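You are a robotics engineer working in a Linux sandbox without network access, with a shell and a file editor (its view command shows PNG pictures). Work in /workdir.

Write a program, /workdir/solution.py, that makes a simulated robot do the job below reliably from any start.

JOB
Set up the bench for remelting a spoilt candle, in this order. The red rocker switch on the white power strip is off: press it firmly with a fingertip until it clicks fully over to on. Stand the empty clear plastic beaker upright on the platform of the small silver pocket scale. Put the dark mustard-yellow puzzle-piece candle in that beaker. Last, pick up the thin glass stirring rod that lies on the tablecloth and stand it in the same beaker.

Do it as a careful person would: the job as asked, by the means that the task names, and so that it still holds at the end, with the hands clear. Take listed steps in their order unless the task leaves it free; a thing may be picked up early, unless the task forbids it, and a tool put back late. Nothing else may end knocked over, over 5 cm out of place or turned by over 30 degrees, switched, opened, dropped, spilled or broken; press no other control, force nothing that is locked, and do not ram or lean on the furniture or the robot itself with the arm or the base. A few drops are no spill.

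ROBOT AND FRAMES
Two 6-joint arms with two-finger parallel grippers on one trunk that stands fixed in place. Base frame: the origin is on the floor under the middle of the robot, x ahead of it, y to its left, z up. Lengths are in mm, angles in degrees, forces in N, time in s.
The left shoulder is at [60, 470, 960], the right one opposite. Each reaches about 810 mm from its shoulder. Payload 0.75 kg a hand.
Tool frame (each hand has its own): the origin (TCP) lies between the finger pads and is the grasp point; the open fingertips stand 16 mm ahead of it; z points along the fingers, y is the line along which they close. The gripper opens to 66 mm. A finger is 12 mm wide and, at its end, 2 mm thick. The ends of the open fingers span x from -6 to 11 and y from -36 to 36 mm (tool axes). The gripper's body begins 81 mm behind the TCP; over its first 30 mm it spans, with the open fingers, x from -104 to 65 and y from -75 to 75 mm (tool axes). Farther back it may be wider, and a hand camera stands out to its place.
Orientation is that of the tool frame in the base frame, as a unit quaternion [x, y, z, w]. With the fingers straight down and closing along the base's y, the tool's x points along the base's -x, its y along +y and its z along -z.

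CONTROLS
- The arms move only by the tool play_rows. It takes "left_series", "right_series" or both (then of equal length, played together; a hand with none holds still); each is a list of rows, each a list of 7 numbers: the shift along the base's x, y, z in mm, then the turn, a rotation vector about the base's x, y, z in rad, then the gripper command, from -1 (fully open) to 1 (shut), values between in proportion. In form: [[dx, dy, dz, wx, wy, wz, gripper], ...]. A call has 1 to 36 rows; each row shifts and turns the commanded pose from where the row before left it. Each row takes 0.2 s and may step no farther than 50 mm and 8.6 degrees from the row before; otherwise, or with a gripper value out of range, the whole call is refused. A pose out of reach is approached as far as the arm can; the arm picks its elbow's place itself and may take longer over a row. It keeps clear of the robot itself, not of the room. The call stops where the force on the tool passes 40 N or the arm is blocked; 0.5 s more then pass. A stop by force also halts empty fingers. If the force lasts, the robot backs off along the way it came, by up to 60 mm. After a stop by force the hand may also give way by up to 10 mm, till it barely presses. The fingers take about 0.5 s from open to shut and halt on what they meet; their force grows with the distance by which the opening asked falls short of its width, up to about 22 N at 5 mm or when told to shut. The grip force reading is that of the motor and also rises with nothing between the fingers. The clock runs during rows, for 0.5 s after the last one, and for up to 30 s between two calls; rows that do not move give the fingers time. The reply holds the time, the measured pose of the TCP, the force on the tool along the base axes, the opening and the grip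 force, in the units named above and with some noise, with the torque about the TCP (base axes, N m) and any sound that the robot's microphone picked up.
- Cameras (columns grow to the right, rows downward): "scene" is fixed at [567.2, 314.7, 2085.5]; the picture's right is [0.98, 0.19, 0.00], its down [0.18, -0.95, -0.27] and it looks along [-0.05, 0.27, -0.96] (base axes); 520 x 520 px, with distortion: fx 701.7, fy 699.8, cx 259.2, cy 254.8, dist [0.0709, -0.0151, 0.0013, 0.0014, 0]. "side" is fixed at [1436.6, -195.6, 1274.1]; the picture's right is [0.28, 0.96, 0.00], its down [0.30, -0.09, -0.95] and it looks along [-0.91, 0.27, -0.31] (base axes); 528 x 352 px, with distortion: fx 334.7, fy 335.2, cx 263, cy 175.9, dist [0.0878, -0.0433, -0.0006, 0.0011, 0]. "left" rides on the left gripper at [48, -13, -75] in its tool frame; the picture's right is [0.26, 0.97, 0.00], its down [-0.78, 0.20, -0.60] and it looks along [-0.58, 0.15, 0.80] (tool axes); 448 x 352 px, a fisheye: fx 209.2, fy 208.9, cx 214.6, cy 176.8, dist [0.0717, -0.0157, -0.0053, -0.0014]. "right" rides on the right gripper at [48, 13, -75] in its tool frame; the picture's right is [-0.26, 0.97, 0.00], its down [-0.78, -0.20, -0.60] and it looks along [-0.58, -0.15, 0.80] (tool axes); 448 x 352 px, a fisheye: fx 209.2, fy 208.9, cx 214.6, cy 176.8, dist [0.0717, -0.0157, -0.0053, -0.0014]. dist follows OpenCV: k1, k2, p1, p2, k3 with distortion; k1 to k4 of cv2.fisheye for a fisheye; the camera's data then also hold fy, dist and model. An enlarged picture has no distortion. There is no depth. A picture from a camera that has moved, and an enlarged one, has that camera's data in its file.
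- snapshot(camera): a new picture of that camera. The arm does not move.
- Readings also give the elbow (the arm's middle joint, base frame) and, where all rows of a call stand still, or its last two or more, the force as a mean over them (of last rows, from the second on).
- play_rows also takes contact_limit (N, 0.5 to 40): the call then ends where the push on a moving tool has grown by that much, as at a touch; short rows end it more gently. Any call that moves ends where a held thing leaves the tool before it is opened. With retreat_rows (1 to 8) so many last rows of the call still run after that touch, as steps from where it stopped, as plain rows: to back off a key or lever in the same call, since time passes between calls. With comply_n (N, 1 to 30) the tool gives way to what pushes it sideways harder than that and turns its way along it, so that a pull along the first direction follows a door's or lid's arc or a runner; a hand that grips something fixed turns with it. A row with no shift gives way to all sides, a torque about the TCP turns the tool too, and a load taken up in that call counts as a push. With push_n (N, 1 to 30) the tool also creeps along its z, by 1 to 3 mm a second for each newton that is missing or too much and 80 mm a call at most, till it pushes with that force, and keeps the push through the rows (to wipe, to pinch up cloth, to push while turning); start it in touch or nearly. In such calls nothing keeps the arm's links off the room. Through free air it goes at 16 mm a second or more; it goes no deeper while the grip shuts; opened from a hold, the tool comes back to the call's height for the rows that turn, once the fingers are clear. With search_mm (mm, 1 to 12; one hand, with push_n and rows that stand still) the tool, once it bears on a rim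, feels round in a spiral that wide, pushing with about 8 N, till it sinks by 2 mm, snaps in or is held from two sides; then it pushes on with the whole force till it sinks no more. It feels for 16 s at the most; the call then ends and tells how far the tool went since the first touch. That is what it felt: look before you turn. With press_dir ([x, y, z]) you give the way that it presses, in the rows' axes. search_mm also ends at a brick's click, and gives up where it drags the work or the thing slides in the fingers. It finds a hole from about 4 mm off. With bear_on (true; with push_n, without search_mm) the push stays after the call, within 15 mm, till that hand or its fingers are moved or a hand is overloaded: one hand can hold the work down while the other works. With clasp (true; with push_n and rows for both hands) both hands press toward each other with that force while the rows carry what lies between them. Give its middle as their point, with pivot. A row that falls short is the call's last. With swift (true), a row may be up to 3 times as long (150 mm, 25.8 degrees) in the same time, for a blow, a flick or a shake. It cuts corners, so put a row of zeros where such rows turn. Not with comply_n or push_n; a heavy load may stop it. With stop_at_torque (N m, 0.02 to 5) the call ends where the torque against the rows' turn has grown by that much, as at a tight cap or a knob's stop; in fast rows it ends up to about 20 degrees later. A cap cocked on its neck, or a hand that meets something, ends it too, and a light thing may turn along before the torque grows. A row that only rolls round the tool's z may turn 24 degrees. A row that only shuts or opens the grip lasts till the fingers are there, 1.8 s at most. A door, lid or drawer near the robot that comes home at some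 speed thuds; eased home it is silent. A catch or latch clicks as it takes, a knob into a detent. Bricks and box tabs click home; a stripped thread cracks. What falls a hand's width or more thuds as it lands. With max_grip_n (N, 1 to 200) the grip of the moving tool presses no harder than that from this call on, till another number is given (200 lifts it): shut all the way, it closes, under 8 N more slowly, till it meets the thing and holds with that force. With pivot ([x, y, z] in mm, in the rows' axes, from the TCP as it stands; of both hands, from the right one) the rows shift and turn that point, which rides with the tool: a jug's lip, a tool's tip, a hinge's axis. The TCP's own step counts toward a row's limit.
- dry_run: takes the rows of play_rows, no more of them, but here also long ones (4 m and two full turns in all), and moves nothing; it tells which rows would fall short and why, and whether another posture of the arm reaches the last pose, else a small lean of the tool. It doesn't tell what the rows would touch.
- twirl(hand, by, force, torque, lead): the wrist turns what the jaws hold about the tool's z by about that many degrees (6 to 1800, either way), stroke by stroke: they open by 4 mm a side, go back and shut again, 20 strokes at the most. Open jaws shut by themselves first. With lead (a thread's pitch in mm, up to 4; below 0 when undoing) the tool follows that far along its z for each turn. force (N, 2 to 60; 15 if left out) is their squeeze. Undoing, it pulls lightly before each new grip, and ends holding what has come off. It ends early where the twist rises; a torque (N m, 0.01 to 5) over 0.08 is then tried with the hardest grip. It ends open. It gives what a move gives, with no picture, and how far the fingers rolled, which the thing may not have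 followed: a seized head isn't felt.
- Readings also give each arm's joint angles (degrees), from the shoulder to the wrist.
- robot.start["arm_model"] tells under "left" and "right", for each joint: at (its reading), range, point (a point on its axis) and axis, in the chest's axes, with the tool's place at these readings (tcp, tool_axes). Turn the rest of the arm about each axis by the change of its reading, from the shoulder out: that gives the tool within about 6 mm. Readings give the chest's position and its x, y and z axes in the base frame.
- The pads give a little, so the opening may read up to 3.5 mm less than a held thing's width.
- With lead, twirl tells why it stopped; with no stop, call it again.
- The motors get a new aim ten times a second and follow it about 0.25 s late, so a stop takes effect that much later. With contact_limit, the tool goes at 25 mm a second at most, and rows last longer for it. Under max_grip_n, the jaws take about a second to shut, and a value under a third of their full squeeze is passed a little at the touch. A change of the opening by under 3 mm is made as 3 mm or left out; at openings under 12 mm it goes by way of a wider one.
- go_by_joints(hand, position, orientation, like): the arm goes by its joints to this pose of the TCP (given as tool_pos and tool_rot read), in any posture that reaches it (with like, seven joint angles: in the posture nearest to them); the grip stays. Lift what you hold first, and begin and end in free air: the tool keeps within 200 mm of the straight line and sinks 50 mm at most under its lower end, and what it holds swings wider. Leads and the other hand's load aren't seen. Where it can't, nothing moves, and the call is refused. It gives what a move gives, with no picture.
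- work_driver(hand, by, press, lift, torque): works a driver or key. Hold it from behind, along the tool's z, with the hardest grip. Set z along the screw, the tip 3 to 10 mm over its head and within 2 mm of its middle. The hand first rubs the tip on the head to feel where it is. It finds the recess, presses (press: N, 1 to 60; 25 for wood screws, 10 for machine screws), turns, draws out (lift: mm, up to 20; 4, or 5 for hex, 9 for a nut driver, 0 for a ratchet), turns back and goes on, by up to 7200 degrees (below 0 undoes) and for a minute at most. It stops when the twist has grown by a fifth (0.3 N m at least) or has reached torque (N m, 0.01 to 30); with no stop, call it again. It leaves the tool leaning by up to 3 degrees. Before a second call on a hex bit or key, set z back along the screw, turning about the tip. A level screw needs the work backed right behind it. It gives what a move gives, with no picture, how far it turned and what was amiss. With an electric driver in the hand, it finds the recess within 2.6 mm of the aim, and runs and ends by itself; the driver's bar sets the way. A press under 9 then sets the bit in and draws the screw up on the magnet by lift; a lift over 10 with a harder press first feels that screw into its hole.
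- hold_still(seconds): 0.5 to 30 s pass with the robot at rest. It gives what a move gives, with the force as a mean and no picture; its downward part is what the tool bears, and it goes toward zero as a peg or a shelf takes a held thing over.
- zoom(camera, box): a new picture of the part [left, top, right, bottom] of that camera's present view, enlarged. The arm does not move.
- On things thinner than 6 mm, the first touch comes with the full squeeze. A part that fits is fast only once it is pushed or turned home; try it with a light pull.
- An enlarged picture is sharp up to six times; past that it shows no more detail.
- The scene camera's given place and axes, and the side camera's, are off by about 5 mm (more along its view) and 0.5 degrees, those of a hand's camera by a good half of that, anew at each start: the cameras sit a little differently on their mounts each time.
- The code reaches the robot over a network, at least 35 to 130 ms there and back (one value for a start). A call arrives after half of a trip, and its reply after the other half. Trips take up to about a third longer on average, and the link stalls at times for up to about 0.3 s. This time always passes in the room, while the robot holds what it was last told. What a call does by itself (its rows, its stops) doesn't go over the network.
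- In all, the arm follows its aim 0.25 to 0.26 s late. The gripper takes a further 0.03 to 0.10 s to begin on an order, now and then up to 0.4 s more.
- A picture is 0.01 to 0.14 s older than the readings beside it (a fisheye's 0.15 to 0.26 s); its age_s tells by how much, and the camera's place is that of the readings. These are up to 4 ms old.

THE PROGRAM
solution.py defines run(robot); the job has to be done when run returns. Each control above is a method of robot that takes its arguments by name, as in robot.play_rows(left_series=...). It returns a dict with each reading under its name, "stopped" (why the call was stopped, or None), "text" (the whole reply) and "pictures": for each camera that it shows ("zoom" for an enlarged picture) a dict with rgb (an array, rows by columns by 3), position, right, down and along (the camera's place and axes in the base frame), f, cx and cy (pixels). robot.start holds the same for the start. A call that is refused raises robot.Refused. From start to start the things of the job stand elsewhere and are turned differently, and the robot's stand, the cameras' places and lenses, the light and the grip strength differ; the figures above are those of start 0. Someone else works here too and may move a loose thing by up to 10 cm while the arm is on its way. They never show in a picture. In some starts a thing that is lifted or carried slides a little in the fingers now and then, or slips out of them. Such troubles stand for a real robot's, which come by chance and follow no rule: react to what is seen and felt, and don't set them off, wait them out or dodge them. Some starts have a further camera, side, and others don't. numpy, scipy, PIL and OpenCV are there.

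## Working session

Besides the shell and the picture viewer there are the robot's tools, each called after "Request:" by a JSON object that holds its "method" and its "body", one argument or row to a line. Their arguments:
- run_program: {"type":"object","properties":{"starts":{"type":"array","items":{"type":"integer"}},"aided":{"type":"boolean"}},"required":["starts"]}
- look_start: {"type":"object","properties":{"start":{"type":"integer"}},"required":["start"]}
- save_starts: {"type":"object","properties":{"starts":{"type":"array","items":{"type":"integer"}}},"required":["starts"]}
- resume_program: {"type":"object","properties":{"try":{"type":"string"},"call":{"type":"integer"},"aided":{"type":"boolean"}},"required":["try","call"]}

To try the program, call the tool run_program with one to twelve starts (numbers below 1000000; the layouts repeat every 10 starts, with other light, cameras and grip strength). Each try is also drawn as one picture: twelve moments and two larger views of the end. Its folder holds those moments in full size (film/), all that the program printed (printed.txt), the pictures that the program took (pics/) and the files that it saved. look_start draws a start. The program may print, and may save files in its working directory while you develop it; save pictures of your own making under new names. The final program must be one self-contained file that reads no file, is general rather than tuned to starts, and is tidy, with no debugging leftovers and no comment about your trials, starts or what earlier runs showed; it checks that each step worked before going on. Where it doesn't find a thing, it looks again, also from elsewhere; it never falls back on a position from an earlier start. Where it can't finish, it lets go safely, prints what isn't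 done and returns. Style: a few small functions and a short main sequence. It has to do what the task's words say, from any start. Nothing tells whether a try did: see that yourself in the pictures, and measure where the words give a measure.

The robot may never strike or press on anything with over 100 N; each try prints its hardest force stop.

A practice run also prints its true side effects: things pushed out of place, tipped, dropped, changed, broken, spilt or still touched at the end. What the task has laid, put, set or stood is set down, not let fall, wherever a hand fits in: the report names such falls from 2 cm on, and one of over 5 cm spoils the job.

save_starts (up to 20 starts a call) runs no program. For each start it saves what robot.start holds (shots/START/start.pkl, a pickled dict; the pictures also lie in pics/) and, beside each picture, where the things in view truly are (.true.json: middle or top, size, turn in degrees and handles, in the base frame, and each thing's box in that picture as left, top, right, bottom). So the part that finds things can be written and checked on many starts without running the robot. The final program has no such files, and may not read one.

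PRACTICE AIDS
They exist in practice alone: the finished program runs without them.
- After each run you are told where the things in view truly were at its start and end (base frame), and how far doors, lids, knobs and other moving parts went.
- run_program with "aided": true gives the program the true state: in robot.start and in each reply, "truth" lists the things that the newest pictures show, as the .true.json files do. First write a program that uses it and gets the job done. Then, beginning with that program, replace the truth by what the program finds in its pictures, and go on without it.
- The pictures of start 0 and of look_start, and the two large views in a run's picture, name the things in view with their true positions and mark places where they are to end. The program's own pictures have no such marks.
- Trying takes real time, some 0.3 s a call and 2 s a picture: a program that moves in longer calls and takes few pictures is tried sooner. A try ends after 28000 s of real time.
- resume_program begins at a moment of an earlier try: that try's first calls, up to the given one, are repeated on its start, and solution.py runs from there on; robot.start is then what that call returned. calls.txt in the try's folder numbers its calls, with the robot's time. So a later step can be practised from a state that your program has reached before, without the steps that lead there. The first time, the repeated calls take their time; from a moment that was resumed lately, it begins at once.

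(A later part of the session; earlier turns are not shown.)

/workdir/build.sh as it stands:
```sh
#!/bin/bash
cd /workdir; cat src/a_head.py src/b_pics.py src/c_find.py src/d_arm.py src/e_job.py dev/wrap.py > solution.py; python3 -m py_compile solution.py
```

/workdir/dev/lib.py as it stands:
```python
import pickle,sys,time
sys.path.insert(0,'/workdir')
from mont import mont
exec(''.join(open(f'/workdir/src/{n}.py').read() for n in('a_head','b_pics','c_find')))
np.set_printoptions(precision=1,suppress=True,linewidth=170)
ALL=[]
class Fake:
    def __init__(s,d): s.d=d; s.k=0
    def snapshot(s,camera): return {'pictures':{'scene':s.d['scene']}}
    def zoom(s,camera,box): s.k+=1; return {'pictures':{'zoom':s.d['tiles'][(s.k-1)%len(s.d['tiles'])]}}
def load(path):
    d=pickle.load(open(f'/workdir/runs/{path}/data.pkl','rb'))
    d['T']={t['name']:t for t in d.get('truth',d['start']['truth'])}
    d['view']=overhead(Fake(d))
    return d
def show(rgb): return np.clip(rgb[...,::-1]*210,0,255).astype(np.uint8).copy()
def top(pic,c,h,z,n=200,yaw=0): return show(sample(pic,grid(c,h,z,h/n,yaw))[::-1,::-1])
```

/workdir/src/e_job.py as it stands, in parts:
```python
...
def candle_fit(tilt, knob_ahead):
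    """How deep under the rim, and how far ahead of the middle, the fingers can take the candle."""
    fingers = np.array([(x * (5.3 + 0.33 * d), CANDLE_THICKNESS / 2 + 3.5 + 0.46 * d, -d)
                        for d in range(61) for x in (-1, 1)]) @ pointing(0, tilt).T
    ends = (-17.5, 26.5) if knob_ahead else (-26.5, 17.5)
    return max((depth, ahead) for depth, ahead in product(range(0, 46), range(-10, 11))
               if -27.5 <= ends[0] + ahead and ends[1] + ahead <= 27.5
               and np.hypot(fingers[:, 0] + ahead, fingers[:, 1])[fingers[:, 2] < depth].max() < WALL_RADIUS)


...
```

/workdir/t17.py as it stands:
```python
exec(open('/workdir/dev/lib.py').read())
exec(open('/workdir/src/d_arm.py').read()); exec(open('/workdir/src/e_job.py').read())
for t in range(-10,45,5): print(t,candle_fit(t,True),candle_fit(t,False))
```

```bash
cd /workdir && sed -i 's/\[fingers\[:, 2\] < depth\].max() < WALL_RADIUS/[fingers[:, 2] < depth].max(initial=0) < WALL_RADIUS/' src/e_job.py && ./build.sh && python3 t17.py; sed -n '/found scale/,$p' runs/013_start7/log.txt | cut -c1-200 | head -40; python3 dev/rec.py 013_start7 45 80 5 400 'plastic beaker' | cut -c1-250
```

```text
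-10 (38, -9) (31, -1)
-5 (39, -5) (36, -1)
0 (40, 0) (40, 0)
5 (36, 1) (39, 5)
10 (31, 1) (38, 10)
15 (27, 1) (33, 10)
20 (23, 1) (29, 10)
25 (19, 1) (25, 10)
30 (16, 1) (21, 10)
35 (13, 1) (17, 10)
40 (10, 1) (14, 10)
found scale Thing(at=array([497.1,  76.9, 777. ]), yaw=180, score=0.898751974105835)
found beaker Thing(at=array([420.1, -64.1, 760. ]), yaw=0, score=0.56287855)
plan 10.34 left 25 -1 -86.01 -51.96
  #48 t=45 l n=18 tip [419.9 -31.3 908.8] lag [-0.5  2.2 -1. ] ang [-85.8  25.4  -0.9] F [ 4.2 -3.9  4.9] w 27.9 
  look #50 sure=True jump [-7.2 -9.   0.5] [ 0.  -0.2  0.2] tip [412.7 -40.3 909.2] q [49.0, 46.6, 0.0, 47.2, 18.4, 67.5, -41.5]
sight find_beaker Thing(at=array([421.1, -65.1, 760. ]), yaw=0, score=0.42870244) was [420.1 -64.1 760. ] sure True
  #52 t=46 l n=2 tip [385.9 -74.6 874.8] lag [-1.6  3.   0.7] ang [-86.7  25.3   5.7] F [ 2.5 -3.2  5.2] w 27.9 
  #53 t=47 l n=1 tip [387.5 -76.7 865.5] lag [-2.4  3.4  0.9] ang [-86.4  25.2   7. ] F [ 2.4 -3.2  5.1] w 27.9 
  #54 t=49 l n=3 tip [388.6 -77.5 832.4] lag [-2.   2.8  0.2] ang [-86.4  25.    7.2] F [ 1.8 -2.8  4.7] w 27.9 
  look #56 sure=True jump [-1.2  0.4 -1.9] [-0.1  0.1 -0.1] tip [387.4 -77.1 830.4] q [55.6, 50.8, 0.0, 54.3, 10.4, 51.1, -37.5]
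sight find_beaker Thing(at=array([420.1, -64.1, 760. ]), yaw=0, score=0.5368217) was [421.1 -65.1 760. ] sure True
  #58 t=51 l n=0 tip [387.5 -77.4 829.5] lag [-1.8  2.6 -0.8] ang [-86.5  25.2   7.1] F [ 4.  -4.7  6.4] w 4.0 
  #59 t=52 l n=5 tip [389.7 -80.2 853.2] lag [ -4.1   6.7 -32.7] ang [-86.   26.7   8.1] F [-0.6  0.7 -8.5] w 4.0 
  #60 t=54 l n=2 tip [391.  -83.6 874.9] lag [ -3.8   5.2 -30.5] ang [-85.8  28.6   8.8] F [ 16.3 -23.8  -1.7] w 4.0 
  look #62 sure=True jump [-0.1 -0.   0.7] [-0.   0.   0.1] tip [390.9 -83.6 875.7] q [55.6, 46.7, 0.0, 54.7, 10.6, 50.8, -37.4]
  #63 t=57 l n=11 tip [400.6 115.8 891.9] lag [ -3.7   2.1 -16.5] ang [-53.   23.1   6. ] F [ 11.5 -12.4  -2.2] w 4.0 
  look #65 sure=True jump [ 1.   6.2 -1.5] [-0.1  0.  -0.3] tip [401.5 122.  890.3] q [46.0, 18.4, 0.0, 99.4, -2.9, 39.7, -6.5]
sight find_scale Thing(at=array([497.1,  74.9, 777. ]), yaw=179, score=0.7086089849472046) was [497.1  76.9 777. ] sure True
  #67 t=59 l n=6 tip [473.3  52.3 892.9] lag [-2.2  4.4 -2.3] ang [-52.2  24.6   6.4] F [-13.8  14.3  -1.8] w 4.0 
  #68 t=61 l n=3 tip [475.7  46.2 861. ] lag [-2.7  3.8 -1.4] ang [-52.4  24.4   6.3] F [-6.3  7.6  3. ] w 4.0 
  look #70 sure=True jump [ 0.2 -2.6  0.1] [ 0.  -0.2  0.1] tip [475.9  43.5 861.1] q [46.1, 39.3, 0.0, 69.7, -3.1, 47.1, -6.0]
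sight find_beaker None was [497.1  74.9 777. ] sure True
  #72 t=62 l n=2 tip [476.2  42.2 849.8] lag [-3.1 -0.5  1.9] ang [-52.3  25.    6.5] F [ 1.4 -2.7  5.6] w 4.0 
  #73 t=64 l n=1 tip [476.1  44.4 846.6] lag [-3.6 -2.8  2. ] ang [-52.4  25.3   6.5] F [  9.2 -11.9   8.8] w 4.0 
  look #75 sure=True jump [ 0.2 -0.   0. ] [ 0.   0.1 -0. ] tip [476.3  44.4 846.6] q [45.9, 39.8, 0.0, 71.9, -3.1, 43.6, -6.3]
  #76 t=66 l n=0 tip [476.3  43.9 846.7] lag [-3.6 -3.2  2. ] ang [-52.6  25.3   6.2] F [ 4.5 -4.1  0.9] w 23.9 
  #77 t=68 l n=5 tip [480.9  45.2 873.9] lag [ -4.6   3.4 -26.5] ang [-52.1  27.6   6.6] F [ 2.2 -1.  -7.9] w 23.9 
  #78 t=69 l n=2 tip [482.8  43.3 892.1] lag [ -3.8   2.6 -24.4] ang [-51.9  29.3   6.9] F [ 13.2 -13.4  -2.7] w 23.9 
  #79 t=70 l n=3 tip [464.  119.7 918.3] lag [ -0.8   0.3 -18.2] ang [-52.2  23.1  -0.7] F [ 14.2 -12.1  -2.1] w 23.9 
  look #81 sure=True jump [ 0.6  1.4 -0.1] [ 0.  -0.1  0. ] tip [464.7 121.1 918.2] q [37.9, 25.1, 0.0, 82.6, 9.3, 51.2, -18.7]
sight find_beaker None was [497.1  74.9 777. ] sure True
found candle Thing(at=array([408.5, 129.1, 760. ]), yaw=174, score=1.0180615)
Traceback (most recent call last):
  File "solution.py", line 962, in run
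    _run(_Proxy(robot))
    ~~~~^^^^^^^^^^^^^^^
  File "solution.py", line 922, in run
    move_candle(bench)
    ~~~~~~~~~~~^^^^^^^
  File "solution.py", line 800, in move_candle
46 {'centre': [430.0, -68.0, 805.0], 'size': [73.0, 71.0, 91.0], 'yaw': 41.0, 'tilt': 0, 'foot_top_z': [760.0, 851.0]}
49 {'centre': [430.0, -68.0, 805.0], 'size': [73.0, 71.0, 91.0], 'yaw': 41.0, 'tilt': 0, 'foot_top_z': [760.0, 851.0]}
51 {'centre': [430.0, -68.0, 805.0], 'size': [73.0, 71.0, 91.0], 'yaw': 41.0, 'tilt': 0, 'foot_top_z': [760.0, 851.0]}
55 {'centre': [430.0, -68.0, 805.0], 'size': [73.0, 71.0, 91.0], 'yaw': 41.0, 'tilt': 0, 'foot_top_z': [760.0, 851.0]}
57 {'centre': [430.0, -68.0, 805.0], 'size': [73.0, 71.0, 91.0], 'yaw': 41.0, 'tilt': 0, 'foot_top_z': [760.0, 851.0]}
61 {'centre': [435.0, -84.0, 854.0], 'size': [73.0, 71.0, 91.0], 'yaw': 28.0, 'tilt': 7, 'foot_top_z': [803.0, 905.0]}
64 {'centre': [432.0, 137.0, 866.0], 'size': [73.0, 71.0, 91.0], 'yaw': 61.0, 'tilt': 4, 'foot_top_z': [818.0, 914.0]}
66 {'centre': [432.0, 137.0, 866.0], 'size': [73.0, 71.0, 91.0], 'yaw': 61.0, 'tilt': 4, 'foot_top_z': [818.0, 914.0]}
69 {'centre': [507.0, 60.0, 838.0], 'size': [73.0, 71.0, 91.0], 'yaw': 62.0, 'tilt': 4, 'foot_top_z': [791.0, 886.0]}
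71 {'centre': [507.0, 60.0, 838.0], 'size': [73.0, 71.0, 91.0], 'yaw': 62.0, 'tilt': 4, 'foot_top_z': [791.0, 886.0]}
74 {'centre': [508.0, 61.0, 824.0], 'size': [73.0, 71.0, 91.0], 'yaw': 62.0, 'tilt': 4, 'foot_top_z': [776.0, 872.0]}
80 {'centre': [510.0, 62.0, 822.0], 'size': [73.0, 71.0, 91.0], 'yaw': 60.0, 'tilt': 0, 'foot_top_z': [777.0, 868.0]}
```

View /workdir/pics/a.png

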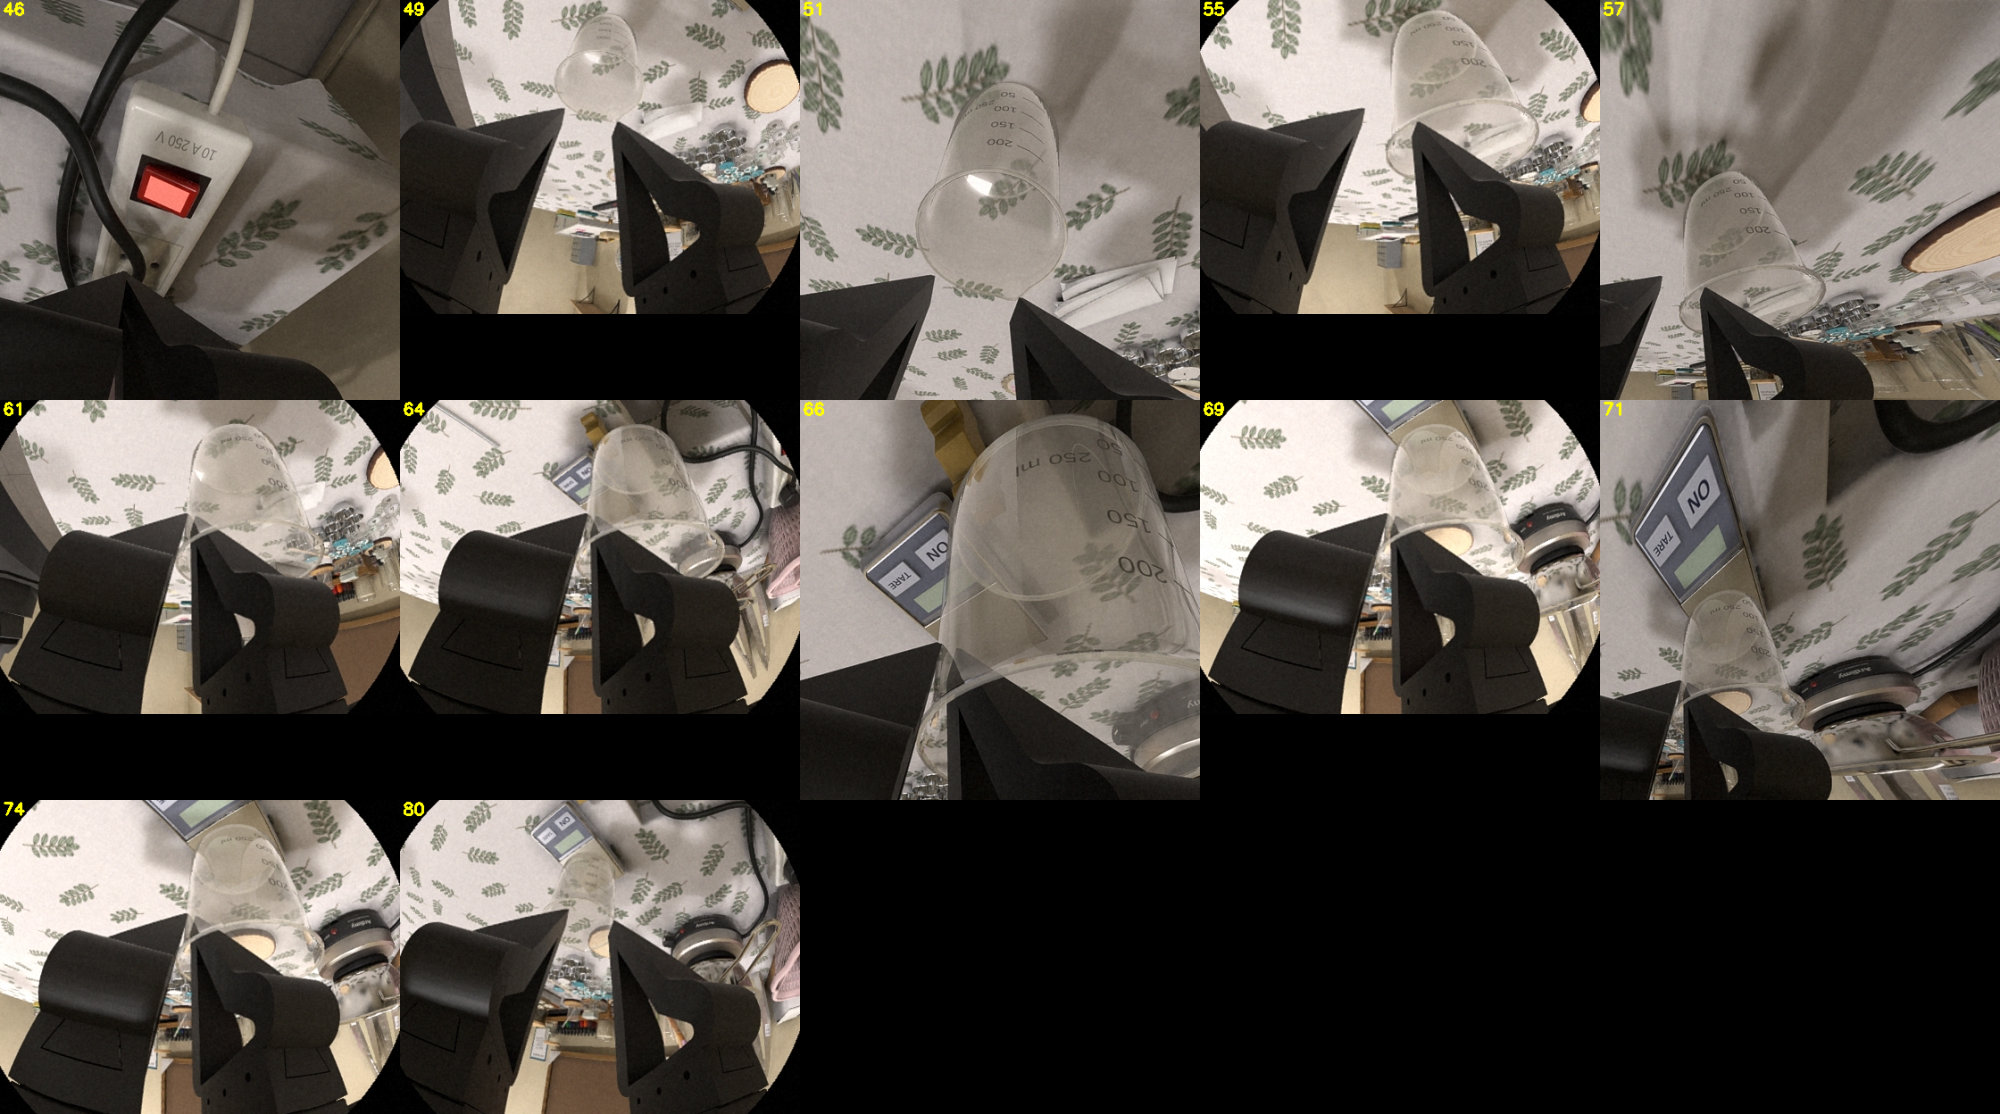

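Request:
{"method": "run_program", "body": {
  "starts": [1,7],
  "aided": true
}}

```text
start 1: the program ran to its end; ended at 185 s after 160 calls; force stops 0; side effects: none; picture: runs/014_start1/film.png
truly, at the start (base frame, mm): power strip switch middle [519.0, 263.0, 790.0], turned to -12.0 degrees (shut -12.0, open 12.0); plastic beaker middle [398.0, -105.0, 805.0], turned -34.0 degrees; scale platform top [504.0, 20.0, 777.0], turned -90.0 degrees; puzzle piece candle middle [312.0, -108.0, 782.0], turned 60.0 degrees; glass stirring rod middle [275.0, -20.0, 762.0], turned -90.0 degrees; wax beaker top [398.0, -105.0, 764.0], turned -34.0 degrees; tare key middle [440.0, 6.0, 775.0], slid to -0.0 (shut 0.0, open 2.0); scale power key middle [440.0, 34.0, 775.0], slid to -0.0 (shut 0.0, open 2.0); pocket scale middle [480.0, 20.0, 768.0], turned -90.0 degrees; paper tissue middle [573.0, -187.0, 762.0], its own corners [[595.0, -142.0, 760.0], [591.0, -141.0, 761.0], [590.0, -141.0, 761.0], [594.0, -143.0, 762.0]], 29% lying open; paper tissue middle [574.0, -202.0, 765.0], its own corners [[588.0, -154.0, 762.0], [584.0, -153.0, 762.0], [584.0, -154.0, 763.0], [588.0, -155.0, 764.0]], 28% lying open; paper tissue middle [581.0, -213.0, 767.0], its own corners [[585.0, -164.0, 766.0], [581.0, -164.0, 766.0], [581.0, -164.0, 767.0], [585.0, -164.0, 767.0]], 29% lying open; hot plate cord middle [538.0, 207.0, 749.0]; power strip middle [563.0, 263.0, 774.0], turned -90.0 degrees; hot plate plug middle [600.0, 263.0, 790.0], turned -90.0 degrees; wood slice coaster middle [664.0, -51.0, 765.0], turned -50.0 degrees
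truly, at the end (base frame, mm): power strip switch middle [519.0, 263.0, 790.0], turned to 12.0 degrees (shut -12.0, open 12.0); plastic beaker middle [355.0, -168.0, 805.0], turned -35.0 degrees; scale platform top [504.0, 20.0, 777.0], turned -90.0 degrees; puzzle piece candle middle [504.0, 22.0, 799.0], turned 133.0 degrees; glass stirring rod middle [492.0, 140.0, 770.0], turned -28.0 degrees; wax beaker top [355.0, -168.0, 764.0], turned -35.0 degrees
truly, parts that move: power strip switch turns from -12 (shut) to 12 (open) degrees: -12 at the start, -12 to 12 on the way, 12 at the end; tare key slides from 0 (shut) to 2 (open) mm: -0 at the start, -0 to -0 on the way, -0 at the end; scale power key slides from 0 (shut) to 2 (open) mm: -0 at the start, -0 to -0 on the way, -0 at the end; heat dial turns from 0 (shut) to 180 (open) degrees: 0 at the start, 0 to 0 on the way, 0 at the end

start 7: the program ran to its end; ended at 175 s after 156 calls; force stops 0; side effects: none; picture: runs/014_start7/film.png
truly, at the start (base frame, mm): power strip switch middle [519.0, 313.0, 790.0], turned to -12.0 degrees (shut -12.0, open 12.0); plastic beaker middle [430.0, -68.0, 805.0], turned 41.0 degrees; scale platform top [504.0, 70.0, 777.0], turned -90.0 degrees; puzzle piece candle middle [413.0, 121.0, 782.0], turned 175.0 degrees; glass stirring rod middle [275.0, 30.0, 762.0], turned -90.0 degrees; wax beaker top [430.0, -68.0, 764.0], turned 41.0 degrees; tare key middle [440.0, 56.0, 775.0], slid to -0.0 (shut 0.0, open 2.0); scale power key middle [440.0, 84.0, 775.0], slid to -0.0 (shut 0.0, open 2.0); pocket scale middle [480.0, 70.0, 768.0], turned -90.0 degrees; paper tissue middle [573.0, -137.0, 762.0], its own corners [[595.0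, -92.0, 760.0], [591.0, -91.0, 761.0], [590.0, -91.0, 761.0], [594.0, -93.0, 762.0]], 29% lying open; paper tissue middle [574.0, -152.0, 765.0], its own corners [[588.0, -104.0, 762.0], [584.0, -104.0, 762.0], [584.0, -104.0, 763.0], [588.0, -105.0, 764.0]], 28% lying open; paper tissue middle [581.0, -164.0, 767.0], its own corners [[585.0, -114.0, 766.0], [581.0, -114.0, 766.0], [581.0, -114.0, 767.0], [585.0, -115.0, 767.0]], 29% lying open; wood slice coaster middle [664.0, -1.0, 765.0], turned -50.0 degrees; wicked tealight tin middle [675.0, -118.0, 770.0], turned 126.0 degrees; hot plate cord middle [538.0, 257.0, 749.0]; power strip middle [563.0, 313.0, 774.0], turned -90.0 degrees
truly, at the end (base frame, mm): power strip switch middle [519.0, 313.0, 790.0], turned to 12.0 degrees (shut -12.0, open 12.0); plastic beaker middle [517.0, 63.0, 822.0], turned 60.0 degrees; scale platform top [504.0, 70.0, 777.0], turned -90.0 degrees; puzzle piece candle middle [522.0, 57.0, 803.0], turned 138.0 degrees; glass stirring rod middle [624.0, 9.0, 773.0], turned -105.0 degrees; wax beaker top [517.0, 63.0, 781.0], turned 60.0 degrees
truly, parts that move: power strip switch turns from -12 (shut) to 12 (open) degrees: -12 at the start, -12 to 12 on the way, 12 at the end; tare key slides from 0 (shut) to 2 (open) mm: -0 at the start, -0 to -0 on the way, -0 at the end; scale power key slides from 0 (shut) to 2 (open) mm: -0 at the start, -0 to -0 on the way, -0 at the end; heat dial turns from 0 (shut) to 180 (open) degrees: 0 at the start, 0 to 0 on the way, 0 at the end
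```

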